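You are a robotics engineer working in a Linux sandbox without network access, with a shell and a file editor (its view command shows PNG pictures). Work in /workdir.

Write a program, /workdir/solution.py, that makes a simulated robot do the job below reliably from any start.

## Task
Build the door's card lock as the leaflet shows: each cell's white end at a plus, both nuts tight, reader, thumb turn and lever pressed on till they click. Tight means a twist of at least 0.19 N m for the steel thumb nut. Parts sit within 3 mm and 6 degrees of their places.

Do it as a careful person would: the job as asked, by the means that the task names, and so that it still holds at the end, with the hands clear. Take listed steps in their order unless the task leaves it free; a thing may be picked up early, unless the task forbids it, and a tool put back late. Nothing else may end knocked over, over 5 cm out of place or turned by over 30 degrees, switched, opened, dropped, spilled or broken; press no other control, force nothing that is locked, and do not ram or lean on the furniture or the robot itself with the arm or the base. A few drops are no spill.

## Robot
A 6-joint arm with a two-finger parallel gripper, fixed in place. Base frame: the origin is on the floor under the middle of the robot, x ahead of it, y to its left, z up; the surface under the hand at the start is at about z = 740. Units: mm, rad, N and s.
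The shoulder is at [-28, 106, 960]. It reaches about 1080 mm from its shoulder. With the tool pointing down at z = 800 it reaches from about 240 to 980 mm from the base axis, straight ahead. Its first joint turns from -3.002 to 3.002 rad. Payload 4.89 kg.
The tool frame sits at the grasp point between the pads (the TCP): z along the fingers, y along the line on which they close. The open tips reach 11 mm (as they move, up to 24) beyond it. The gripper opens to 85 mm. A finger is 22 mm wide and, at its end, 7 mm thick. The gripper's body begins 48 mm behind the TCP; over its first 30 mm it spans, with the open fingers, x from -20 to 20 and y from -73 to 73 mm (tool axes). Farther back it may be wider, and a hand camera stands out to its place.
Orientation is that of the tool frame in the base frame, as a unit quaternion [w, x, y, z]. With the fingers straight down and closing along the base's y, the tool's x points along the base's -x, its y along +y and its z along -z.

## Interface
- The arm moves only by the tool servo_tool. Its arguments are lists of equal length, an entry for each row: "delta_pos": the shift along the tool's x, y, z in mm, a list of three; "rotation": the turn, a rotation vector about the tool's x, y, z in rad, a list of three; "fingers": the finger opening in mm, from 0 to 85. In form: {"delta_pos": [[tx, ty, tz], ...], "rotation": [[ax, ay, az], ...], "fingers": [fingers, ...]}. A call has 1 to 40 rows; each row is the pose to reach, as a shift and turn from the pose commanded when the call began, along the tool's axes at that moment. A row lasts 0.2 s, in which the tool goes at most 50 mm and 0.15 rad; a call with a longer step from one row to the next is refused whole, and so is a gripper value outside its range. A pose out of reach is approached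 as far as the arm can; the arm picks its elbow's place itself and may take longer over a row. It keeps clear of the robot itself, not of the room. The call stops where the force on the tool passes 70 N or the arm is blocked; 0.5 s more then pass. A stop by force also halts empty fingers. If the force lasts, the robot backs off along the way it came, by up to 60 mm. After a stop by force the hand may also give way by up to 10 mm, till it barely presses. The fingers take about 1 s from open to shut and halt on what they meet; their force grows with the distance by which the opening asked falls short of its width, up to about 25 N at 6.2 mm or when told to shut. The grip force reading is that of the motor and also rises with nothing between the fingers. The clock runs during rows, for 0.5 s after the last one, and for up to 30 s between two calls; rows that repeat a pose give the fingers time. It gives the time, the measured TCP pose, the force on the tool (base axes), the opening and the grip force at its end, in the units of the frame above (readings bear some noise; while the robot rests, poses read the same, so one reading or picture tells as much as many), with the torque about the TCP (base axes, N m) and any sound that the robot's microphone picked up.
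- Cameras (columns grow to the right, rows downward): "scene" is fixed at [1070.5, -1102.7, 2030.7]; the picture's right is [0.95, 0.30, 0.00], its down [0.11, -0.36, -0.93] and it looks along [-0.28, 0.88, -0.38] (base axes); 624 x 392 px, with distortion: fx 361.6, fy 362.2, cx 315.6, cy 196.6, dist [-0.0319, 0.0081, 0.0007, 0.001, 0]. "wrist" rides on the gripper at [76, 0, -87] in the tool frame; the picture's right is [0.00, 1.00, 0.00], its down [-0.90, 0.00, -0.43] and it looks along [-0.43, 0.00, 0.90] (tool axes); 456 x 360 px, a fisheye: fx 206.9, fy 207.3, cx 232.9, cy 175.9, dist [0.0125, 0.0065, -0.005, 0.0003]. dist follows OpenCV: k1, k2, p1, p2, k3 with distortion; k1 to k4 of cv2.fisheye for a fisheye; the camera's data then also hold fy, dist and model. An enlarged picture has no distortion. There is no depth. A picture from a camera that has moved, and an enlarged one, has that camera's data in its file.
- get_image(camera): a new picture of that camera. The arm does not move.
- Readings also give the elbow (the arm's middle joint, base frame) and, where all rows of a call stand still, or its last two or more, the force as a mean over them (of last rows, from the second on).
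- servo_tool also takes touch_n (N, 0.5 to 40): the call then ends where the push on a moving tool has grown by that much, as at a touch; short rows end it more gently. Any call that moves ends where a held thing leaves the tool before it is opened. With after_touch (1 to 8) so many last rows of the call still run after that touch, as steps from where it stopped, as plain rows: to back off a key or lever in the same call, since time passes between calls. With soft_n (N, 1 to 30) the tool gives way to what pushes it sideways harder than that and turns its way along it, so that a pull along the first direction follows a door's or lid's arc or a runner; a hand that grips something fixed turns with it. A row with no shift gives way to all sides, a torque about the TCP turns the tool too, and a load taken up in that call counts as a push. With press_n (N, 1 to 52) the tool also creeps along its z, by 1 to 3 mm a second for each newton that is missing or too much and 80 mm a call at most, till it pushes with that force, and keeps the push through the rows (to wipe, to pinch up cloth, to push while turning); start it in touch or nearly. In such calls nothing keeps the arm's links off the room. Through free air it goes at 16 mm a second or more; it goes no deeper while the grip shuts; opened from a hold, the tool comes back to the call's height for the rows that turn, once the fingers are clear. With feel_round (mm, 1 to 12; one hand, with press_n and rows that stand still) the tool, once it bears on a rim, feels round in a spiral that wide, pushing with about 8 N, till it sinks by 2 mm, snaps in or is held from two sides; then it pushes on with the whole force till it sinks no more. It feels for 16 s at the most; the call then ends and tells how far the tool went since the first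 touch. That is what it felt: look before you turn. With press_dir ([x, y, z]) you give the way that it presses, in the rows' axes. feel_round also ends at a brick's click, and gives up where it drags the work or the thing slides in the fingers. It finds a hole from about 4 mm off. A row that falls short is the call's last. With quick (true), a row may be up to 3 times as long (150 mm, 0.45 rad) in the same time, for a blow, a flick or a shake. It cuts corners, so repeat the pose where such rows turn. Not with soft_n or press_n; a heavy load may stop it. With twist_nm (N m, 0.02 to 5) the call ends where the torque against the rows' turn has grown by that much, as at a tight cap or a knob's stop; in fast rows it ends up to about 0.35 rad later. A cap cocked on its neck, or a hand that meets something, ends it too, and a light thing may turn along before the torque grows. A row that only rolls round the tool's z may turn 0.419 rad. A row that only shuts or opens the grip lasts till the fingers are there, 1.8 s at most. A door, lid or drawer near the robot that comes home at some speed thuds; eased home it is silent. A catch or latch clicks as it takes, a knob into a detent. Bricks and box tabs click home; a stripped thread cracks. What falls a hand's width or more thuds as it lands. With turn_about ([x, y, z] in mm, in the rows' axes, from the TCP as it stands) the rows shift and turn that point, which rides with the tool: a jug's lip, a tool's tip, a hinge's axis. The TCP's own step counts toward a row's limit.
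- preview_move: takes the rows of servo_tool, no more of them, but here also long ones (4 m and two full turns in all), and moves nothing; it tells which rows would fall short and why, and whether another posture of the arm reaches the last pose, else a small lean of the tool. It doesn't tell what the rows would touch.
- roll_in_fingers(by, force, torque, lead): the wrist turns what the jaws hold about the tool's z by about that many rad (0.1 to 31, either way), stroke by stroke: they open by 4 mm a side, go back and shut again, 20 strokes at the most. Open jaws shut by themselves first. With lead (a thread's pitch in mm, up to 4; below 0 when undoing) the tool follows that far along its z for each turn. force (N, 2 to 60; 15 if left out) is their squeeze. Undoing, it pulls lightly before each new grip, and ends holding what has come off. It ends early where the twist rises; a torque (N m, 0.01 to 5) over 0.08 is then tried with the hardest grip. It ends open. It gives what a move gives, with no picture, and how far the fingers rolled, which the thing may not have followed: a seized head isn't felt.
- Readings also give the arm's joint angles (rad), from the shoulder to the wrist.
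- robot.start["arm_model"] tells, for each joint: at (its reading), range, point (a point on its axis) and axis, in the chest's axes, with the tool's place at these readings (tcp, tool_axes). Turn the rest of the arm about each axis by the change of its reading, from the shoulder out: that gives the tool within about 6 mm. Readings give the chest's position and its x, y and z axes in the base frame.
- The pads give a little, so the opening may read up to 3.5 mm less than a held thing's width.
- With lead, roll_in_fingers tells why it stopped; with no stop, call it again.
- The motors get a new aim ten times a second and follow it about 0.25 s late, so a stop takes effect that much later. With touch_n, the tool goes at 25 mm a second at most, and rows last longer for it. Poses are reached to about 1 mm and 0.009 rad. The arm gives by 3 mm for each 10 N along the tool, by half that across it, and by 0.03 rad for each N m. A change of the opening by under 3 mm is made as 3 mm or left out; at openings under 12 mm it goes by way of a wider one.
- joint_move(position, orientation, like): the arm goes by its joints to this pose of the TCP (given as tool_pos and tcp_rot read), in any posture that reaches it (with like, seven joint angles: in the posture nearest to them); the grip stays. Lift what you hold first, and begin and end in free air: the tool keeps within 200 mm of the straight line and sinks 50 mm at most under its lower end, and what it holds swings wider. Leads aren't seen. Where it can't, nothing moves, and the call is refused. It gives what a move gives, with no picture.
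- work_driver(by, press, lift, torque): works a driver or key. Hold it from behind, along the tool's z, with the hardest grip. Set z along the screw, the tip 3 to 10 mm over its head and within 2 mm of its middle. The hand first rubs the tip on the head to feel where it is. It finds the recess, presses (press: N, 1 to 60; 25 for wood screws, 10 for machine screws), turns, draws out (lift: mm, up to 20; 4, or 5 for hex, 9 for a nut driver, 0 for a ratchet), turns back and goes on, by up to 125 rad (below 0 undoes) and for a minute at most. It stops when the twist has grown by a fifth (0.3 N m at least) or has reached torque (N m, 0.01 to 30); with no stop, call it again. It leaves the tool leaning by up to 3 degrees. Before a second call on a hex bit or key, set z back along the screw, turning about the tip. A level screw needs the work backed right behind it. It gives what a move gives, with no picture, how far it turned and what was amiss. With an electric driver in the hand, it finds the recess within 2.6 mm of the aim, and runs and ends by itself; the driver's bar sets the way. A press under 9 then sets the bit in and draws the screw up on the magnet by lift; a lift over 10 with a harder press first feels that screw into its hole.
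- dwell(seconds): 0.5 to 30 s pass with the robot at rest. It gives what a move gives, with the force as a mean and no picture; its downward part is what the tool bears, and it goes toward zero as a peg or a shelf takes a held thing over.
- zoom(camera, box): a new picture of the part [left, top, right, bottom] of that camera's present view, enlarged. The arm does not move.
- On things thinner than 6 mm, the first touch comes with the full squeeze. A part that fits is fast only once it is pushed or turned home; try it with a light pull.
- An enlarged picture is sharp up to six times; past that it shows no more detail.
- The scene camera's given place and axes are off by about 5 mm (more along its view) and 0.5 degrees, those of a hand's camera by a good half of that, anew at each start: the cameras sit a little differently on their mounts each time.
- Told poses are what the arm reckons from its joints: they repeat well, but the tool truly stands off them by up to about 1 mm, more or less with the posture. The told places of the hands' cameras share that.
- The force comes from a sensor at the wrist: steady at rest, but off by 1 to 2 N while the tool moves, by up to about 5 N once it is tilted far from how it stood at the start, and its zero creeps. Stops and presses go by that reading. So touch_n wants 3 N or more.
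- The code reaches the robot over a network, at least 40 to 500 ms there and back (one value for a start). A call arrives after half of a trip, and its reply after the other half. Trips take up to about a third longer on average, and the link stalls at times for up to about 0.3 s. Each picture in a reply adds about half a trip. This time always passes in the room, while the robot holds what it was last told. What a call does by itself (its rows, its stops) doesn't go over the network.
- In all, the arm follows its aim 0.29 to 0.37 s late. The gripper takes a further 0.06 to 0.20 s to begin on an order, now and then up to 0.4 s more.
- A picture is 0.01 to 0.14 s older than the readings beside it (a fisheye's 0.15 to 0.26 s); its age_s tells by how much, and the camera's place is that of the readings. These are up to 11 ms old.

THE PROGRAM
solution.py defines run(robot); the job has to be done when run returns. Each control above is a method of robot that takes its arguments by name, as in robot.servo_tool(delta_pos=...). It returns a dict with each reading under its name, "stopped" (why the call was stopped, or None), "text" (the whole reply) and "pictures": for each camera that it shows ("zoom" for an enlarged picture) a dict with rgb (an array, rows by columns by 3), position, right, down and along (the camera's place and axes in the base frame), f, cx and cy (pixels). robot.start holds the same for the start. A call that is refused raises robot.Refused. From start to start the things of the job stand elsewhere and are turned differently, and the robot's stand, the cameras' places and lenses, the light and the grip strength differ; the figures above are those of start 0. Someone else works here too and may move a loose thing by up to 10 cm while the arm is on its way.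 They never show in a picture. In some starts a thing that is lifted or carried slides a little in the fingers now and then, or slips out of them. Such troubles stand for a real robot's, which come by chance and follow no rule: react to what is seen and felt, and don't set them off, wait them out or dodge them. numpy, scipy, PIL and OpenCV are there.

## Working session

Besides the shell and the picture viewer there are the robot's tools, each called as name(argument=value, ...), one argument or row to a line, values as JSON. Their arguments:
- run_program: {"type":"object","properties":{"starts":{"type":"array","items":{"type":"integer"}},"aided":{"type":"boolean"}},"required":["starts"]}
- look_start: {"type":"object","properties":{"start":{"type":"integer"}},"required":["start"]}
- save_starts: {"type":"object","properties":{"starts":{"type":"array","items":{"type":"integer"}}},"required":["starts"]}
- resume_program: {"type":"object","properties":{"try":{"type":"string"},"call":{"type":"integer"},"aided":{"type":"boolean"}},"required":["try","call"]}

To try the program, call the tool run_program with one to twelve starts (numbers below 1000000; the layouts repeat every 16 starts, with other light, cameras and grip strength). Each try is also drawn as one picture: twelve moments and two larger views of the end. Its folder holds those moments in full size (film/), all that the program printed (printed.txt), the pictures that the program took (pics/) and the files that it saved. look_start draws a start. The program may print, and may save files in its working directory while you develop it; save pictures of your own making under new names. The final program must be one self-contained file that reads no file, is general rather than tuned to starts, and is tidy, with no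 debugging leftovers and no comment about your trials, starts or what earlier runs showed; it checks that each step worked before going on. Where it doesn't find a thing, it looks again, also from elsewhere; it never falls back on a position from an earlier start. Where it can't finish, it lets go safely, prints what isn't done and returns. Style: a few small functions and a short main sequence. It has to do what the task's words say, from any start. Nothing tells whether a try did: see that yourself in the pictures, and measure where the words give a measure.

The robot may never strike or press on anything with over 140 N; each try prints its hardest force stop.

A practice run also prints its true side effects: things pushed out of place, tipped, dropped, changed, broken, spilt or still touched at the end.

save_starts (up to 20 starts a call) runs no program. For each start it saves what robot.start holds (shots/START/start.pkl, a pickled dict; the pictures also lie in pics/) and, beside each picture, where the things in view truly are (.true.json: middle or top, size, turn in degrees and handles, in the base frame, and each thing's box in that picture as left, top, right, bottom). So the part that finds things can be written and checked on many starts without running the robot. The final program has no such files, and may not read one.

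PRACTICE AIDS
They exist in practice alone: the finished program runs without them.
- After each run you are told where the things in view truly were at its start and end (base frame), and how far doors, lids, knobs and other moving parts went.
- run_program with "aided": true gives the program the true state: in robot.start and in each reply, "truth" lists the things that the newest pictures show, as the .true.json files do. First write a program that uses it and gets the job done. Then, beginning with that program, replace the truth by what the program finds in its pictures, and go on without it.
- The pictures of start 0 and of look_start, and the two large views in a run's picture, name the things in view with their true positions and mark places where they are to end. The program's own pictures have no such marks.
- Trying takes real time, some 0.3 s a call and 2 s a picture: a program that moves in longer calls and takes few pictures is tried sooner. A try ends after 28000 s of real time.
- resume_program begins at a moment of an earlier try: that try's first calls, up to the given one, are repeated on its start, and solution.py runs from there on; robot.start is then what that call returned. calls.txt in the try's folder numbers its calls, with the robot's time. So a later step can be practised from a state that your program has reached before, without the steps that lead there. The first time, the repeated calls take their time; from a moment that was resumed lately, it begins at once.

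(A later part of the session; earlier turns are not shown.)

```bash
cd /workdir && cat dev/p4.py
```

```text
# ---------------------------------------------------------------- the bench

@dataclass(eq=False)
class Thing:
    kind: Kind
    pose: np.ndarray = None
    fitted: bool = False
    astray: bool = False  # it may lie anywhere and any way up

    @property
    def middle(self):
        return apply(self.pose, self.kind.middle)


def nearest_views(views, point):
    return sorted(views, key=lambda view: -unit(apply(inv(view.camera), point))[2])


class Bench:
    """Knows where the door and the parts are."""
    STOCK = {COVER: 1, READER: 1, HOLDER: 1, REST: 1, LEVER: 1, CASSETTE: 1, BOARD: 1, MOTOR: 1, BUSH: 1, NUT: 2, TURN: 1, CELL: 4}
    SIZE = (1040, 660)

    def __init__(self, arm):
        self.arm, self.things, self.door, self.wood = arm, [], None, None
        self.held, self.in_hand, self.places = None, None, []

    @property
    def table(self):
        return self.door.pose[2, 3] - DOOR.stand

    def solids(self, point, within, *but):
        return joined(t.kind.shape.bulk().moved(t.pose) for t in self.things
                      if t not in but and norm(t.middle - point) < t.kind.radius + within)

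    def level(self, point, height):
        """A frame with the door's axes, at a height over the table."""
        return pose(*point[:2], self.table + height) @ spin(heading(self.door.pose))

    def guesses(self, thing, views, frame, size, count):
        """Fits of an upright thing, the best first, where nothing else is known to lie."""
        found, kind = [], thing.kind
        for score, guess in candidates(kind, views, frame, size, self.wood, count):
            near = nearest_views(views, apply(guess, kind.middle))
            for way in (0, PI) if kind is COVER else (0,):
                best = self.refit(thing, guess @ spin(way), near[:1 + (kind.radius > 60)])
                if not self.taken(thing, best.pose):
                    found.append((score + best.support, best))
        return [best for _, best in sorted(found, key=lambda f: -f[0])]

    def taken(self, thing, T):
        """Whether something else fills that place."""
        column = apply(T, thing.kind.middle) + np.outer(np.arange(0, 30, 5), UP)
        return any(t.kind.shape.distance(apply(inv(t.pose), column)) < 0
                   for t in self.things if t is not thing and t.kind not in (REST, RACK))

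    def refit(self, thing, guess, views):
        """Fits a thing near a guess: flat where it stands upright with room round it, else at any height and tilt."""
        kind = thing.kind
        around = self.solids(apply(guess, kind.middle), kind.radius + 60, thing)
        foot = apply(guess, kind.points) * [1, 1, 0] + (self.table + 2) * UP
        upright = guess[2, 2] > 0.998 and abs(guess[2, 3] - self.table - kind.stand) < 2
        if upright and (kind.stand or around.distance(foot) > -0.5):
            guess = pose(*guess[:2, 3], self.table + kind.stand) @ spin(heading(guess))
            slack = (5, 5, 0.3, 0.006, 0.006, 0.15)
        else:
            slack = (5, 5, 3, 0.002 if kind is CELL else 0.1, 0.1, 0.15)
        return fit(kind.shape + around.moved(inv(guess)), guess, views, slack, np.clip(kind.radius / 6, 3, 12))

    def find_door(self):
        arm = self.arm
        bearing = np.arctan2(*(arm.tool[:3, 3] - arm.AXIS)[1::-1])
        views = []
        for swing in (0, -0.7, 0.7, -1.4, 1.4, -2.1, 2.1):
            ahead = pose(*arm.AXIS) @ spin(bearing + swing) @ pose(620, 0, TABLE + DOOR.stand)
            arm.move(arm.viewpoints(ahead[:3, 3], 400, bearing + swing)[0])
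            views.append(arm.look())
            self.wood = wood_colour(views)
            for score, guess in candidates(DOOR, views[-1:], ahead, (700, 1000), self.wood, 2):
                if score < 0.45 and len(views) < 4:
                    break
                arm.move(arm.viewpoints(guess[:3, 3], 400)[0])
                close = [arm.look(guess[:3, 3], 440)]
                guess = candidates(DOOR, close, guess, (120, 120), self.wood, 1)[0][1]
                best = max(fit(DOOR.shape, guess @ spin(way), close, (8, 8, 6, 0.005, 0.005, 0.05), 12) for way in (0, PI))
                log("door", swing, score, best.support, best.pose[:3, 3])
                if best.support > 0.6:
                    self.door = Thing(DOOR, pose(*best.pose[:3, 3]) @ spin(heading(best.pose)), True)
                    self.things.append(self.door)
                    return close
        raise Trouble("the door was not found")

    def calibrate(self, views):
        """Feels the height of the door's plate, then finds how the camera truly sits from views of the door."""
        arm, door = self.arm, self.door.pose
        facing = heading(door) + PI / 2
        spot = apply(door, [(LEVER_AT + TURN_AT) / 2, 0, tip_reach(0)])
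        arm.opening = 0
        arm.move(tool_pose(spot + 100 * UP, facing), tool_pose(spot + 20 * UP, facing))
        if not arm.feel(-45 * UP, 4):
            raise Trouble("the door's plate was not felt")
        door[2, 3] = arm.tool[2, 3] - tip_reach(0)
        arm.opening = 60
        arm.move(raised(arm.aim, 70))
        for u, distance, turn in ((110, 190, 0), (40, 190, 1.6), (0, 360, 1.6), (0, 360, -1.6), (-40, 190, -1.6), (-100, 190, 0)):
            arm.move(arm.viewpoints(apply(door, [u, 0, 0]), distance, facing + turn)[0])
            views.append(arm.look(apply(door, [u, 0, 0]), 0.8 * distance))
        best = fit(DOOR.shape, door, views, (6, 6, 0.05, 0.001, 0.001, 0.02), 14, (3, 3, 6, 0.005, 0.005, 0.005))
        log("calib", best.support, best.pose[:3, 3], turn_of(best.pose), best.mount[:3, 3], 1000 * turn_of(best.mount))
        if best.support < 0.7:
            raise Trouble("the pictures of the door do not agree")
        self.door.pose, arm.mount_error = best.pose, best.mount

    def overview(self):
        facing = heading(self.door.pose) + PI / 2
        views = []
        for u, v in ((-390, -190), (-390, 100), (-150, 100), (90, 100), (330, 100), (330, -190), (90, -190), (-150, -190)):
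            point = apply(self.door.pose, [u, v, -DOOR.stand])
            self.travel(self.arm.viewpoints(point, 430, facing)[0])
            views.append(self.arm.look(point, 350))
        return views

    def survey(self):
        """Finds the leaflet and all the parts."""
        middle, views = self.door.pose[:3, 3], self.overview()
        behind = self.level(apply(self.door.pose, [0, 160, 0]), 0)
        self.things += [Thing(LEAFLET, f.pose) for f in self.guesses(Thing(LEAFLET), views, behind, (400, 180), 3)[:1]]
        self.things.append(Thing(NEIGHBOURS, self.level(middle, 0)))
        for kind, number in self.STOCK.items():
            found = self.guesses(Thing(kind), views, self.level(middle, kind.stand), self.SIZE, 2 * number + 5)
            for _ in range(number):
                thing = Thing(kind, self.door.pose, astray=True)
                found = [f for f in found if not self.taken(thing, f.pose)]
                if found:
                    log("survey", kind.name, found[0].support, apply(inv(self.door.pose), found[0].pose[:3, 3]))
                    thing = Thing(kind, found.pop(0).pose)
                self.things.append(thing)
        self.places = [t.middle for t in self.things if t.kind in self.STOCK]
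        lever, = self.loose(LEVER)
        self.locate(lever)
        rack = lever.pose @ pose(-ON_RACK[LEVER], 0, -LEVER.stand)
        self.things += [Thing(RACK, rack)] + [Thing(k, rack @ pose(ON_RACK[k], 0, k.stand)) for k in (LONG, SHORT)]

    def loose(self, kind):
        return [t for t in self.things if t.kind is kind and not t.fitted]

    def free_places(self, thing):
        """Poses for a thing on the table, between the places where things lay: within easy reach, with room all round."""
        spots = [(a + b) / 2 for a, b in product(self.places, repeat=2) if a[0] <= b[0]]
        spots = [spot for spot in spots if 380 < norm((spot - self.arm.AXIS)[:2]) < 780]
        foot = np.vstack([thing.kind.points, thing.kind.points / 2]) * [1, 1, 0] + 2 * UP
        ranked = []
        for spot in spots:
            around = self.solids(spot, thing.kind.radius + 50, thing)
            for way in range(4):
                T = self.level(spot, 0) @ spin(way * PI / 2)
                gap = around.distance(apply(T, foot))
                if gap > 12:
                    ranked.append((norm(spot - thing.middle) - 12 * min(gap, 50), T))
        ranked.sort(key=lambda r: r[0])
        return [T @ spin(turn) for _, T in ranked[:24] for turn in ((0, PI / 4) if thing.kind.radius < 50 else (0,))]

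    def ground(self, points, margin):
        """The height of whatever lies under each point, grown by a margin."""
        feet, heights = points * [1, 1, 0] + self.table * UP, np.full(len(points), float(margin))
        for t in self.things:
            near = np.flatnonzero(norm((points - t.middle)[:, :2], axis=1) < t.kind.radius + 2 * margin)
            if t is not self.held:
                heights[near] = np.maximum(heights[near], t.kind.shape.escape(apply(inv(t.pose), feet[near]), t.pose[2, :3], margin))
        return self.table + heights

    def route(self, *goals):
        """Poses that lead over the goals and clear everything; what the hand holds is kept low."""
        arm, path = self.arm, [self.arm.aim]
        points, pace, floor = hand_points(round(max(arm.opening, arm.state["grip_width"])), 7), 3, 45
        if self.held:
            points, pace, floor = np.vstack([points, apply(self.in_hand, self.held.kind.points)]), 2, 18
        for goal in goals:
            path += arm.line(path[-1], goal, 12)
        swept = np.vstack([apply(T, points) for T in path])
        lifts = (np.maximum(self.ground(swept, 12), self.table + floor) - swept[:, 2]).reshape(len(path), -1).max(1)
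        heights = [T[2, 3] + (lift if self.held else max(lift, 0)) for T, lift in zip(path, lifts)]
        stops = [0, *range(0, len(path), pace), len(path) - 1, len(path) - 1]
        return [raised(path[k], max(heights[max(0, k - pace):k + pace + 1]) - path[k][2, 3]) for k in stops]

    def travel(self, goal):
        """Goes up, over and down; a part is taken round the front of the door where that keeps it lower."""
        routes = [self.route(goal)]
        if self.held:
            across = apply(inv(self.door.pose) @ goal @ self.in_hand, self.held.kind.middle)[1]
            front = pose(*-(across + 70 + self.held.kind.radius) * self.door.pose[:3, 1]) @ goal
            routes += [self.route(front, goal)] if abs(across) < 60 and self.arm.reaches(front) else []
            routes.sort(key=lambda route: sum(((T @ self.in_hand)[2, 3] - self.table) ** 2 for T in route))
        self.arm.move(*routes[0], goal, speed=32 if self.held else 48)

    def look_down(self, point, distance, size, yaw=None, aside=0):
        points = hand_points(self.arm.opening, 12)
        for tool in self.arm.viewpoints(point + aside, distance, yaw):
            if self.solids(tool[:3, 3], 230).distance(apply(tool, points)) > 15:
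                self.travel(tool)
                return self.arm.look(point, size)
        raise Trouble("there is no room to look from")

    def inspect(self, thing):
        """Looks closely at the place where a thing stood upright; gives the picture if it is still there."""
        kind, middle = thing.kind, thing.middle
        views = [self.look_down(middle, max(260 + self.table - middle[2], 2 * kind.radius), 2 * kind.radius + 60)]
        best = self.refit(thing, thing.pose, views)
        log("inspect", kind.name, best.support, best.worst, (inv(thing.pose) @ best.pose)[:3, 3])
        if best.support < 0.75:
            frame = self.level(middle, thing.pose[2, 3] - self.table)
            best = max([best] + self.guesses(thing, views, frame, (50, 50), 3)[:1])
            log("   again", best.support, best.worst, (inv(thing.pose) @ best.pose)[:3, 3])
        if best.support > 0.5:
            thing.pose = best.pose
            return views

    def rate(self, thing, guess, views, depth):
        """Fits a thing freely. Its support shrinks as it sinks towards `depth` into the table or other things."""
        kind, centred = thing.kind, guess @ pose(*thing.kind.middle)
        around = self.solids(centred[:3, 3], kind.radius + 60, thing)
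        shape = kind.shape.moved(pose(*-kind.middle)) + around.moved(inv(centred))
        best = fit(shape, centred, views, (5, 5, 5, 0.2, 0.2, 0.2), np.clip(kind.radius / 4, 5, 12))
        best.pose = plainest(kind, best.pose @ pose(*-kind.middle))
        points = apply(best.pose, kind.points)
        sunk = max(self.table - points[:, 2].min(), -around.distance(points))
        best.support = (best.support + best.worst) / 2 * np.clip((depth - sunk) / 5, 0, 1)
        return best

    def hunches(self, thing, views, point, size, heights, count):
        """For each way that a thing may lie, its likeliest poses as (score, pose); known things are left aside."""
        for view in views:
            view.ignore(t for t in self.things if t is not thing and t.kind is not NEIGHBOURS)
        for lie, in_lie in lies_of(thing.kind):
            found = [c for height in heights for c in candidates(lie, views, self.level(point, height), size, self.wood, count)]
            yield from ((score, T @ in_lie) for score, T in sorted(found, key=lambda c: -c[0])[:count + 1])

    def leads(self, thing, views, point, size):
        """The places that are most worth a close look for a thing."""
        found, places = [], []
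        for score, guess in self.hunches(thing, views, point, size, (0, DOOR.stand), 3 + len(views) // 2):
            best = self.rate(thing, guess, nearest_views(views, apply(guess, thing.kind.middle))[:1], 25)
            found.append((score + best.support, apply(best.pose, thing.kind.middle)))
        for merit, place in sorted(found, key=lambda f: -f[0]):
            if merit > 0.8 and all(norm((place - other)[:2]) > 30 for other in places):
                places.append(place)
        log("leads", [apply(inv(self.door.pose), p).round() for p in places[:5]])
        return places[:5]

    def examine(self, thing, point):
        """Looks from three sides for a thing that lies near a point, any way up; gives the pictures if it is there."""
        kind, turn = thing.kind, CHANCE.uniform(0, PI)
        views = [self.look_down(point, max(270, 2 * kind.radius), 2 * kind.radius + 80, aside=apply(spin(turn + way), [65, 0, 0]))
                 for way in (0, 2.1, 4.2)]

        def merit(found):
            return (found.support - 0.33) * len(kind.shape.seen_from((inv(found.pose) @ views[0].camera)[:3, 3]))

        guesses = [T for _, T in self.hunches(thing, views, point, (80, 80), range(0, 80, 10), 2)] + [thing.pose]
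        best = max((self.rate(thing, guess, views, 9) for guess in guesses), key=merit)
        for _ in range(12):
            if 0.25 < best.support < 0.75:
                shake = pose(z=CHANCE.normal(2, 4)) @ tipped(apply(best.pose, kind.middle), CHANCE.normal(0, (0.25, 0.25, 0.03)))
                best = max(best, self.rate(thing, shake @ best.pose, views, 9), key=merit)
        log("examine", kind.name, best.support, apply(best.pose, kind.middle), "door", apply(inv(self.door.pose) @ best.pose, kind.middle), "tilt", np.degrees(np.arccos(best.pose[2, 2].clip(-1, 1))))
        if best.support > 0.45:
            thing.pose = self.refit(thing, best.pose, views).pose
            return views

    def locate(self, thing):
        """Finds a loose thing: where it was, round that place, or anywhere on the bench. Gives pictures of it."""
        def looks():
            place = thing.middle
            yield self.examine(thing, place) if thing.astray else self.inspect(thing)
            for lead in self.leads(thing, [self.look_down(place, 420, 350)], place, (330, 330))[:3]:
                yield self.examine(thing, lead)
            for lead in self.leads(thing, self.overview(), self.door.pose[:3, 3], self.SIZE):
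                yield self.examine(thing, lead)

        views = next(filter(None, looks()), None)
        if not views:
            raise Trouble(f"the {thing.kind.name} was not found")
        return views
```

```bash
cd /workdir && cat dev/p5.py
```

```text
# ---------------------------------------------------------------- picking

STEEPEST = 1.1  # the most that the hand leans


@dataclass
class Grasp:
    cost: float
    tool: np.ndarray  # the tool's pose in the thing's frame
    width: float
    rest: np.ndarray  # the thing's pose, as it is let go, in the frame of its seat


def closings(kind, direction):
    """The hand pointing down and closing along a direction of a thing, in all the ways round that are alike."""
    ways = np.lcm(kind.symmetry, 2)
    return [spin(2 * PI * way / ways) @ pose(turn=direction) @ DOWN for way in range(ways)]


@lru_cache
def fitting_grasps(kind):
    """The ways to hold a kind of thing from above."""
    grasps = []
    for rank, (direction, width, tips, side) in enumerate(kind.grips):
        for hand, lean, higher in product(closings(kind, direction), (0, 0.12, -0.12, 0.24, -0.24), (0, 1.5)):
            corner = side - 7 * lean / 0.24
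            tool = (pose(z=tips + higher + (11 - abs(corner)) * abs(np.sin(lean))) @ hand
                    @ pose(turn=(0, lean, 0)) @ pose(-corner, 0, -tip_reach(width)))
            grasps.append(Grasp(0.3 * rank + 10 * abs(lean) + 4 * higher, tool, width, np.eye(4)))
    return grasps


def resting(kind, tool, width):
    """The most upright pose in which a hand can put a thing on the table; from there it tips into its seat."""
    axis = unit(np.cross(UP, tool[:3, 2]) + 1e-6 * tool[:3, 1])
    for tilt in np.arange(max(0, lean_of(tool) - STEEPEST + 0.01), PI, 0.1):
        T = pose(turn=tilt * axis)
        pivot = kind.points[apply(T, kind.points)[:, 2].argmin()]
        T = pose(*pivot * [1, 1, 0] - apply(T, pivot)) @ T
        if apply(T @ tool, hand_points(width + 5, 12))[:, 2].min() > 0:
            break
    return T


def pinching_grasps(thing, to_table):
    """The ways to take a thing from any side that it shows; those that let it be put down upright are cheapest."""
    kind, grasps = thing.kind, []
    for direction, width, point in kind.pinches:
        for hand, lean in product(closings(kind, direction), np.arange(-PI, PI, PI / 24)):
            hand = pose(*point) @ hand @ pose(turn=(0, lean, 0))
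            for bite, corner in product((3, 7), (0, 8.5, -8.5)) if handy(thing.pose @ hand) else ():
                tool = hand @ pose(corner, 0, bite - tip_reach(width))
                rest = resting(kind, tool, width) if to_table else np.eye(4)
                cost = 12 * norm(turn_of(rest)) + 3 * lean_of(thing.pose @ tool) + 2 * lean_of(rest @ tool)
                grasps.append(Grasp(cost + abs(corner) / 6 - bite / 3, tool, width, rest))
    return grasps


def handy(tool):
    return lean_of(tool) < STEEPEST and abs(tool[2, 1]) < 0.6


def way_out(tool):
    """The steepest way along the pads."""
    return unit(UP - tool[2, 1] * tool[:3, 1])


def room(bench, thing, T, grasp):
    """How far the slightly opened hand stays from everything else when the thing is at T; -1 where it cannot be."""
    arm, tool, hand = bench.arm, T @ grasp.tool, hand_points(grasp.width + 5, 3)
    if not (handy(tool) and arm.reaches(tool) and arm.reaches(raised(tool, 100))):
        return -1
    points, joints = apply(tool, hand), arm.posture(tool)[2]
    if points[:, 2].min() < bench.table + 0.5 or (bench.ground(joints, 60) > joints[:, 2]).any():
        return -1
    if thing.kind.shape.escape(apply(grasp.tool, hand), way_out(tool) @ T[:3, :3]).any():
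        return -1
    return bench.solids(tool[:3, 3], 220, thing).distance(points)


def unseen(bench, thing, tool):
    """The share of a thing that others hide from the camera as the hand comes down on it."""
    eye = (raised(tool, 25) @ bench.arm.mount)[:3, 3]
    return bench.solids(thing.middle, 80, thing).hides(apply(thing.pose, thing.kind.points), eye).mean()


def choose_grasp(bench, thing, grasps, seats):
    """The best grasp that has room both where the thing lies and at one of the seats, and that seat."""
    least, best = np.inf, None
    for grasp in sorted(grasps, key=lambda g: g.cost):
        if grasp.cost + 1 > least:
            break
        tool, here = thing.pose @ grasp.tool, room(bench, thing, thing.pose, grasp)
        if here < 0.5:
            continue
        picking = grasp.cost + max(0, 6 - here) + 4 * unseen(bench, thing, tool)
        for seat in seats if picking < least else ():
            rolls = [abs(bench.arm.posture(T)[1]) for T in (tool, seat @ grasp.rest @ grasp.tool)]
            cost = picking + 0.1 * sum(rolls) + max(0, max(rolls) - 2.5)
            if cost < least:
                there = room(bench, thing, raised(seat @ grasp.rest, 4.5), grasp)
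                if there > 0.3 and cost + max(0, 2 - there) < least:
                    least, best = cost + max(0, 2 - there), (grasp, seat)
    return best


def grip(bench, thing, grasp, views):
    """Comes down on a thing, looks at it once more on the way, and grips it."""
    arm, kind, goal = bench.arm, thing.kind, thing.pose @ grasp.tool
    arm.opening = min(85, round(grasp.width + np.clip(2 + 2 * room(bench, thing, thing.pose, grasp), 5, 9)))
    depth = apply(thing.pose, kind.points)[:, 2].max() - apply(goal, hand_points(arm.opening, 12))[:, 2].min()
    way = way_out(goal) / way_out(goal)[2]
    log("grasp", inv(grasp.tool)[:3, 3], "width", grasp.width, "lean", lean_of(goal), "then", lean_of(grasp.rest @ grasp.tool), "rest", norm(turn_of(grasp.rest)), "cost", grasp.cost, "open", arm.opening)
    bench.travel(pose(*(depth + 15) * way) @ goal)
    view = arm.look(thing.middle, 2 * kind.radius + 25)
    T = bench.refit(thing, thing.pose, views + [view]).pose
    seen = fit(kind.shape + bench.solids(thing.middle, 80, thing).moved(inv(T)), T, [view], (0.3,) * 3 + (0.003,) * 3, 0)
    log("pregrasp", kind.name, seen.support, (inv(thing.pose) @ T)[:3, 3], "z", T[2, 3] - bench.table, "tilt", np.degrees(np.arccos(T[2, 2].clip(-1, 1))))
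    if seen.support < 0.4 and unseen(bench, thing, goal) < 0.7 and not thing.astray:
        raise Trouble(f"the {kind.name} is not where it was")
    thing.pose, goal = T, T @ grasp.tool
    arm.move(pose(*(depth + 7) * way) @ goal)
    if arm.feel(goal[:3, 3] - arm.aim[:3, 3], 5) and arm.tool[2, 3] > goal[2, 3] + 1.5:
        raise Trouble(f"the fingers met something beside the {kind.name}")
    width = arm.grip(0)
    log("   grip", width, grasp.width, arm.state["force"], (inv(goal) @ arm.tool)[:3, 3])
    if not grasp.width - 4 < width < grasp.width + 2:
        raise Trouble(f"the {kind.name} is not in the fingers")
    bench.held, bench.in_hand = thing, inv(arm.tool) @ T
    bench.in_hand[1, 3] = inv(grasp.tool)[1, 3]


def check_hold(bench):
    """Measures how the held thing sits in the fingers; gives the picture."""
    arm, kind = bench.arm, bench.held.kind
    middle = apply(arm.tool @ bench.in_hand, kind.middle)
    view = arm.look(middle, 2 * kind.radius + 30)
    shape = kind.shape.moved(bench.in_hand) + bench.solids(middle, 80, bench.held).moved(inv(view.tool))
    best = fit(shape, view.tool, [view], (0.3, 0.5, 0.2, 0.01, 0.005, 0.03), 2)
    log("   hold", best.support, (inv(view.tool) @ best.pose)[:3, 3], np.degrees(turn_of(inv(view.tool) @ best.pose)), arm.state["grip_width"])
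    if best.support < 0.6 or norm(best.pose[:3, 3] - view.tool[:3, 3]) > 1:
        slid = fit(shape, view.tool, [view], (3, 0.5, 3, 0.03, 0.1, 0.05), 5)
        log("   slid?", slid.support, (inv(view.tool) @ slid.pose)[:3, 3], np.degrees(turn_of(inv(view.tool) @ slid.pose)))
        if slid.support > best.support + 0.2:
            best = slid
    if best.support < 0.3:
        raise Trouble(f"the {kind.name} is not seen in the fingers")
    bench.in_hand = inv(view.tool) @ best.pose @ bench.in_hand
    return view


# ---------------------------------------------------------------- placing

@dataclass
class Step:
    kind: Kind
    at: np.ndarray        # the seat in the host's frame
    entry: float          # how far over its seat the part first meets its place
    rest: float           # how far over its seat it may be let go
    finish: callable = None
    host: Kind = DOOR
    nudges: tuple = (0,)  # shifts along the part that are tried before feeling round


def drift(bench, view, hidden_by, host=DOOR):
    """The small shift that takes the host, or the door with all that is on it, to where a picture shows it."""
    door = bench.door.pose
    lock = joined([(t.kind.shape if host in (DOOR, t.kind) else t.kind.shape.bulk()).moved(t.pose)
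                   for t in bench.things if t.fitted] + [hidden_by.bulk()]).moved(inv(door))
    best = fit(lock, door, [view], (1, 1, 0.4, 0.001, 0.001, 0.003), 2)
    log("   drift", best.support, (inv(door) @ best.pose)[:3, 3], np.degrees(turn_of(inv(door) @ best.pose)[2]))
    return best.pose @ inv(door) if best.support > 0.4 else np.eye(4)


def height_over(kind, T, seat):
    """How far the highest side of a thing stands over its seat."""
    return (apply(T, kind.points) - apply(seat, kind.points))[:, 2].max()


def sits(thing, seat, height):
    """Whether a thing is at its seat and no more than a height over it."""
    miss = inv(seat) @ thing.pose
    turned = thing.kind.symmetry < 12 and abs(heading(miss)) > 0.09
    return norm(miss[:2, 3]) < 2.5 and not turned and height_over(thing.kind, thing.pose, seat) < height


def insert(bench, step, seat):
    """Lowers the held thing into its seat, aiming by the camera and feeling for the hole where it is stopped."""
    arm, kind = bench.arm, step.kind

    def aim():
        view = check_hold(bench)
        return drift(bench, view, kind.shape.moved(view.tool @ bench.in_hand), step.host) @ seat

    def miss():
        T = inv(goal) @ arm.tool @ bench.in_hand
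        log("   miss", T[:3, 3], np.degrees(turn_of(T)), arm.state["force"], arm.state["clock"])
        return T[:3, 3]

    arm.move(raised(arm.aim, 20), speed=15)
    check_hold(bench)
    bench.travel(raised(seat, step.entry + 10) @ inv(bench.in_hand))
    goal = aim()
    for attempt, nudge in enumerate(step.nudges + (0, 0, 0)):
        arm.move(raised(goal @ pose(nudge), step.entry + 3) @ inv(bench.in_hand), speed=10)
        for _ in range(3):
            arm.feel(-(miss()[2] + 1) * UP, 4, 1.5)
            stopped_at = miss()[2]
            if stopped_at > step.rest and attempt >= len(step.nudges) - 1:
                log("   feel round")
                arm.servo([arm.aim] * 3, press_n=9, feel_round=2.5, press_dir=(-arm.tool[2, :3]).tolist())
            if not step.rest < miss()[2] < stopped_at - 1.5:
                break
        goal = aim()
        log("   height", height_over(kind, arm.tool @ bench.in_hand, goal))
        if height_over(kind, arm.tool @ bench.in_hand, goal) < step.rest + 0.8:
            return
        arm.move(raised(arm.aim, step.entry + 3 - miss()[2]), speed=10)
    raise Trouble(f"the {kind.name} does not go into its place")


def release(bench):
    arm, thing = bench.arm, bench.held
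    thing.pose, bench.held = arm.tool @ bench.in_hand, None
    arm.grip(arm.state["grip_width"] + 6)
    arm.move(raised(arm.aim, 45), speed=25)


def verify(bench, thing, seat):
    """Looks whether a thing that was let go sits in its seat; in doubt, from other sides too."""
    arm, kind = bench.arm, thing.kind
    middle, size, yaw = apply(seat, kind.middle), 2 * kind.radius + 60, yaw_and_lean(arm.tool)[0]
    around = bench.solids(middle, 100, thing).moved(inv(seat))
    views = []
    for turn in (0, 1.6, -1.6):
        view = bench.look_down(middle, max(190, size), size, yaw + turn) if turn else arm.look(middle, size)
        view.camera = inv(drift(bench, view, kind.shape.moved(seat))) @ view.camera
        views.append(view)
        slack = (1, 1, 2, 0.002 if kind is CELL else 0.05, 0.05, 0.05)
        best = max(fit(kind.shape + around, seat @ spin(way), views, slack, 3) for way in ((0, 0.17, -0.17) if kind is NUT else (0,)))
        thing.pose, miss = best.pose, inv(seat) @ best.pose
        log("   verify", best.support, miss[:3, 3], np.degrees(turn_of(miss)), height_over(kind, thing.pose, seat))
        if best.support > 0.45 and sits(thing, seat, 1.2 + 0.5 * len(views) + kind.radius / 100):
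            thing.pose, thing.fitted = seat @ pose(*miss[:2, 3]) @ spin(heading(miss)), True
            return
    raise Trouble(f"the {kind.name} does not sit in its place")
```

```bash
cd /workdir && cat dev/p6.py dev/p9.py dev/e6.py dev/t17.py dev/mk.sh dev/ed.py
```

```text
def set_down(bench, grasp, seat):
    """Puts the held thing on the table."""
    arm, thing = bench.arm, bench.held
    arm.move(raised(arm.aim, 20), speed=15)
    bench.travel(raised(seat @ grasp.rest, 10) @ grasp.tool)
    arm.feel(-15 * UP, 4, 1.5)
    release(bench)
    thing.pose, thing.astray = seat, True


def tighten(bench):
    """Screws the held nut down until the twist at the wrist is well over what counts as tight."""
    arm, nut = bench.arm, bench.held
    start, stopped = arm.tool[2, 3], None
    nut.pose, bench.held, arm.opening = arm.tool @ bench.in_hand, None, 40.0
    for _ in range(6):
        stopped = arm.call("roll_in_fingers", by=31, force=15, torque=NUT_TWIST, lead=1)
        log("   rolled", start - arm.tool[2, 3], arm.state["text"].split("fingers rolled")[-1].replace("\n", " "))
        if stopped or start - arm.tool[2, 3] > 8:
            break
    arm.move(raised(arm.aim, 45), speed=25)
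    if "torque asked" not in (stopped or ""):
        raise Trouble("the nut does not come tight")


def press_home(bench):
    """Presses the held part on until it clicks; without a click, a light pull has to show that it is fast."""
    arm = bench.arm
    for force in (14, 19, 24):
        if not arm.clicks:
            arm.feel(-(force / 3 + 4) * UP, force, 0.7)
            log("   pressed", force, arm.clicks, arm.tool[2, 3], arm.state["force"])
    if not arm.clicks and not arm.feel(6 * UP, 4, 0.5):
        raise Trouble(f"the {bench.held.kind.name} does not click")
    release(bench)


# ---------------------------------------------------------------- the job

NUT_TWIST = 0.3
STEPS = [
    Step(LONG, pose(LEVER_AT, 0, -30), 30, 5),
    Step(SHORT, pose(TURN_AT, 0, -30), 30, 5),
    Step(MOTOR, pose(MOTOR_AT, 0, -6.8), 7, 3),
    Step(CASSETTE, pose(LEVER_AT), 45, 5),
    Step(HOLDER, pose(HOLDER_AT, 0, -6.8), 7, 4.5),
    Step(BOARD, pose(BOARD_AT, 0, 3.2), 8, 3),
    *[Step(CELL, pose(u, 0, 3.1) @ spin(side * PI / 2), 7, 4.5, host=HOLDER, nudges=(0, 0.7, -0.7, 0))
      for u, side in zip(SLOTS, PLUS_SIDE)],
    Step(COVER, pose(z=-10), 29, 4),
    *[Step(NUT, pose(u, 0, 19), 13, 9, tighten) for u in STUDS],
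    Step(BUSH, pose(LEVER_AT, 0, 19), 26, 5),
    Step(READER, pose(HOLDER_AT, 0, 16), 3, 2.1, press_home),
    Step(TURN, pose(TURN_AT, 0, 19), 13, 4, press_home),
    Step(LEVER, pose(LEVER_AT, 0, 27), 18, 4, press_home),
]


def seats_of(bench, step):
    host = next(t for t in bench.things if t.kind is step.host)
    return [host.pose @ step.at @ spin(2 * PI * k / step.kind.symmetry) for k in range(step.kind.symmetry)]


def grasp_to_fit(bench, thing, seats):
    """A grasp and a seat for a part as it lies, if there are any. Tall parts can be fitted with a leaning hand."""
    choice = choose_grasp(bench, thing, fitting_grasps(thing.kind), seats)
    return choice or thing.kind.stand and choose_grasp(bench, thing, pinching_grasps(thing, False), seats)


def handiest(bench, step):
    """The loose part of a step's kind that is easiest to take."""
    def cost(thing):
        choice = grasp_to_fit(bench, thing, seats_of(bench, step))
        return choice[0].cost if choice else 1e3
    things = bench.loose(step.kind)
    return min(things, key=cost) if len(things) > 1 else things[0]


def shift(bench, thing, views):
    """Moves a part that lies awkwardly to a free place, and turns it upright as far as the hand can."""
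    choice = choose_grasp(bench, thing, pinching_grasps(thing, True), bench.free_places(thing))
    if not choice:
        raise Trouble(f"there is no way to take the {thing.kind.name}")
    log("SHIFT", thing.kind.name, apply(inv(bench.door.pose), choice[1][:3, 3]))
    grip(bench, thing, choice[0], views)
    set_down(bench, *choice)


def advance(bench, step, thing):
    """Does what a part needs next, as it is found: shifts it, or fits it and looks that it sits."""
    views, seats = bench.locate(thing), seats_of(bench, step)
    under = [seat for seat in seats if sits(thing, seat, step.rest if step.finish else 2)]
    if under and not step.finish:
        return verify(bench, thing, under[0])
    choice = grasp_to_fit(bench, thing, under or seats)
    if not choice:
        return shift(bench, thing, views)
    grasp, seat = choice
    grip(bench, thing, grasp, views)
    bench.arm.clicks = 0
    if not under:
        insert(bench, step, seat)
    (step.finish or release)(bench)
    verify(bench, thing, seat)


def clear_hand(bench):
    """After trouble: puts down what the hand still holds, opens it and lifts it clear."""
    arm, thing = bench.arm, bench.held
    if thing and arm.grip(0) > 2:
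        tool, width = inv(bench.in_hand), round(arm.state["grip_width"])
        grasp = Grasp(0, tool, width, resting(thing.kind, tool, width))
        try:
            for seat in bench.free_places(thing):
                if room(bench, thing, raised(seat @ grasp.rest, 4.5), grasp) > 2:
                    return set_down(bench, grasp, seat)
        except Trouble as trouble:
            print(trouble)
        if arm.grip(0) > 2:
            arm.feel(-110 * UP, 4)
    if thing:
        thing.pose, bench.held = bench.level(apply(arm.tool @ bench.in_hand, thing.kind.middle), 0), None
    arm.grip(min(85, max(arm.opening, arm.state["grip_width"] + 6)))
    arm.move(raised(arm.aim, 45), speed=25)


def do(bench, step):
    """Fits one part, looking and trying again after trouble."""
    thing = handiest(bench, step)
    for _ in range(12):
        try:
            advance(bench, step, thing)
        except Trouble as trouble:
            print(f"{step.kind.name}: {trouble}")
            log("TROUBLE", trouble, "call", bench.arm.robot.calls)
            log.after_trouble(bench, thing, trouble)
            thing.astray = True
            clear_hand(bench)
        if thing.fitted:
            return
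    raise Trouble(f"the {step.kind.name} could not be fitted")


def log(*a):
    np.set_printoptions(precision=2, suppress=True, linewidth=200)
    open("log.txt", "a").write(" ".join(f"{x:.2f}" if isinstance(x, (float, np.floating)) else str(x) for x in a) + "\n")


class Spy:
    def __init__(self, robot, calls=0):
        self.robot, self.start, self.calls, self.Refused, self.truth = robot, robot.start, calls, robot.Refused, {}

    def __getattr__(self, name):
        def call(**k):
            self.calls += 1
            r = getattr(self.robot, name)(**k)
            if r.get("truth"):
                self.truth = r["truth"]
            t = r["text"]
            extra = [l for l in t.split("\n") if not l.startswith(("clock", "tool_pos", "tcp_rot", "force", "ft_torque", "grip_", "joint", "elbow", "chest", "mean force"))]
            open("texts.txt", "a").write(f"{self.calls} {name} {[(a, b) for a, b in k.items() if a not in ('delta_pos', 'rotation', 'fingers', 'box')]} {r.get('tool_pos')} {r.get('force')} {r.get('ft_torque')} {r.get('grip_width')} {' | '.join(l for l in extra if not l.startswith('joints allow'))[:500] if name not in ('zoom', 'get_image') else ''}\n")
            return r
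        return call


def checkpoint(bench, name, **more):
    import pickle
    arm = bench.arm
    spy = arm.robot
    K = {id(v): k for k, v in globals().items() if isinstance(v, Kind)}
    pickle.dump(dict(calls=spy.calls, state={k: v for k, v in arm.state.items() if k != "pictures"}, lens=arm.lens, mount=arm.mount, mount_error=arm.mount_error, opening=arm.opening, wood=bench.wood,
                     things=[(K[id(t.kind)], t.pose, t.fitted, t.astray) for t in bench.things], held=bench.things.index(bench.held) if bench.held else None,
                     in_hand=bench.in_hand, more=more, aim=arm.aim, places=bench.places), open(f"cp_{name}.pkl", "wb"))
    log("CHECKPOINT", name, "call", spy.calls)


def restore(robot, path):
    import pickle
    d = pickle.load(open(path, "rb"))
    arm = Arm.__new__(Arm)
    arm.robot, arm.state, arm.lens, arm.mount, arm.mount_error, arm.opening = Spy(robot, d["calls"]), d["state"], d["lens"], d["mount"], d["mount_error"], d["opening"]
    if "tool_pos" in robot.start:
        arm.state = robot.start
    arm.aim, arm.clicks = d.get("aim", arm.tool), 0
    bench = Bench(arm)
    bench.places = d.get("places", [])
    bench.wood, bench.things = d["wood"], [Thing(globals()[k], T, f, a is True) for k, T, f, a in d["things"]]
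    bench.door, bench.in_hand = bench.things[0], d["in_hand"]
    if not any(t.kind is NEIGHBOURS for t in bench.things):
        bench.things.append(Thing(NEIGHBOURS, bench.level(bench.door.pose[:3, 3], 0)))
    bench.held = None if d["held"] is None else bench.things[d["held"]]
    return bench, d["more"]


def after_trouble(bench, thing, trouble):
    checkpoint(bench, f"trouble{bench.arm.robot.calls}")
    log("   truth", [(t["name"], t["centre"], t["yaw"], t["tilt"]) for t in bench.arm.robot.truth or [] if thing.kind.name.split()[-1] in t["name"]])


log.after_trouble = after_trouble


def run(robot):
    import time
    bench = Bench(Arm(Spy(robot)))
    try:
        bench.calibrate(bench.find_door())
        bench.survey()
        for n, step in enumerate(STEPS):
            log("cpu", time.process_time(), time.time() % 10000)
            checkpoint(bench, f"{n}")
            do(bench, step)
        bench.arm.move(raised(bench.arm.aim, 100))
        log("ALL DONE")
    except Trouble as t:
        log("GAVE UP", t)
    checkpoint(bench, "end")
import sys,time,glob; sys.path.insert(0,'/workdir/dev')
from lock import *
import lock
lock.log=lambda *a:None
np.set_printoptions(precision=2,suppress=True,linewidth=200)
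class R: start={}; Refused=Exception
for run in sys.argv[1:]:
    b,_=restore(R,f'/workdir/runs/{run}/cp_0.pkl')
    out=[]
    for st in STEPS:
        t0=time.time()
        th=handiest(b,st); seats=seats_of(b,st)
        c=grasp_to_fit(b,th,seats)
        if not c:
            c2=choose_grasp(b,th,pinching_grasps(th,True),b.free_places(th))
            if not c2: out.append(f'{st.kind.name}: NONE'); c=(None,seats[0])
            else:
                out.append(f'{st.kind.name}: shift w{c2[0].width} lean {lean_of(th.pose@c2[0].tool):.2f} rest {norm(turn_of(c2[0].rest)):.2f} room {room(b,th,th.pose,c2[0]):.1f} t {time.time()-t0:.1f}')
                th.pose=c2[1]; c=grasp_to_fit(b,th,seats)
                if not c: out.append('THEN NONE'); c=(None,seats[0])
        elif c[0].cost>0.01 or room(b,th,th.pose,c[0])<3: out.append(f'{st.kind.name}: cost {c[0].cost:.1f} lean {lean_of(th.pose@c[0].tool):.2f} room {room(b,th,th.pose,c[0]):.1f} t {time.time()-t0:.1f}')
        th.pose,th.fitted=c[1],True
    print(run,' | '.join(out),flush=True)
#!/bin/bash
cd /workdir; cat dev/p[0-9].py > dev/lock.py; cat dev/lock.py $1 > solution.py
def sub(path, old, new, count=1):
    path='/workdir/dev/'+path
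    s=open(path).read()
    assert old in s, (path, old[:60])
    open(path,'w').write(s.replace(old,new,count))
def between(path, a, b, new):
    path='/workdir/dev/'+path
    s=open(path).read()
    i=s.index(a); j=s.index(b,i) if b else len(s)
    open(path,'w').write(s[:i]+new+s[j:])
```

```bash
cd /workdir; ls runs | tail -30; export OMP_NUM_THREADS=1; bash dev/mk.sh dev/e6.py; time python dev/t17.py 023_start0 023_start4 023_start5 024_start7
```

```text
010_start7
011_start0
011_start1
012_start1
012_start2
012_start3
012_start4
012_start5
012_start6
012_start7
012_start8
013_start7
014_start7
015_start7
016_start7
017_start7
018_start7
019_start7
020_start7
021_start7
022_start7
023_start0
023_start1
023_start2
023_start3
023_start4
023_start5
024_start3
024_start6
024_start7
023_start0 short spindle: cost 2.4 lean 0.24 room 9.9 t 0.1 | cell: cost 3.3 lean 0.24 room 8.8 t 2.0 | cell: shift w14 lean 0.39 rest 0.00 room 2.5 t 4.3 | cell: NONE | lever: cost 2.4 lean 0.24 room 16.4 t 0.1
023_start4 long spindle: cost 1.2 lean 0.12 room 9.0 t 0.1 | short spindle: cost 2.4 lean 0.24 room 2.2 t 0.1 | cell: cost 1.5 lean 0.12 room 12.9 t 1.8 | cell: shift w50.2 lean 0.65 rest 0.00 room 16.3 t 3.6 | cell: NONE
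023_start5 short spindle: cost 1.2 lean 0.12 room 9.9 t 0.1 | spring cassette: NONE | cell holder: NONE | circuit board: cost 2.4 lean 0.24 room 5.0 t 0.2 | cell: cost 0.0 lean 0.00 room 1.8 t 2.7 | cell: cost 0.0 lean 0.02 room 2.6 t 1.7 | cell: shift w50.2 lean 0.39 rest 0.00 room 1.2 t 2.0 | lever: cost 2.4 lean 0.24 room 16.4 t 0.0
024_start7 cell: cost 1.2 lean 0.00 room 1.9 t 0.8 | thumb turn: NONE
real	0m50.:00s
user	0m50.380s
sys	0m0.608s
```

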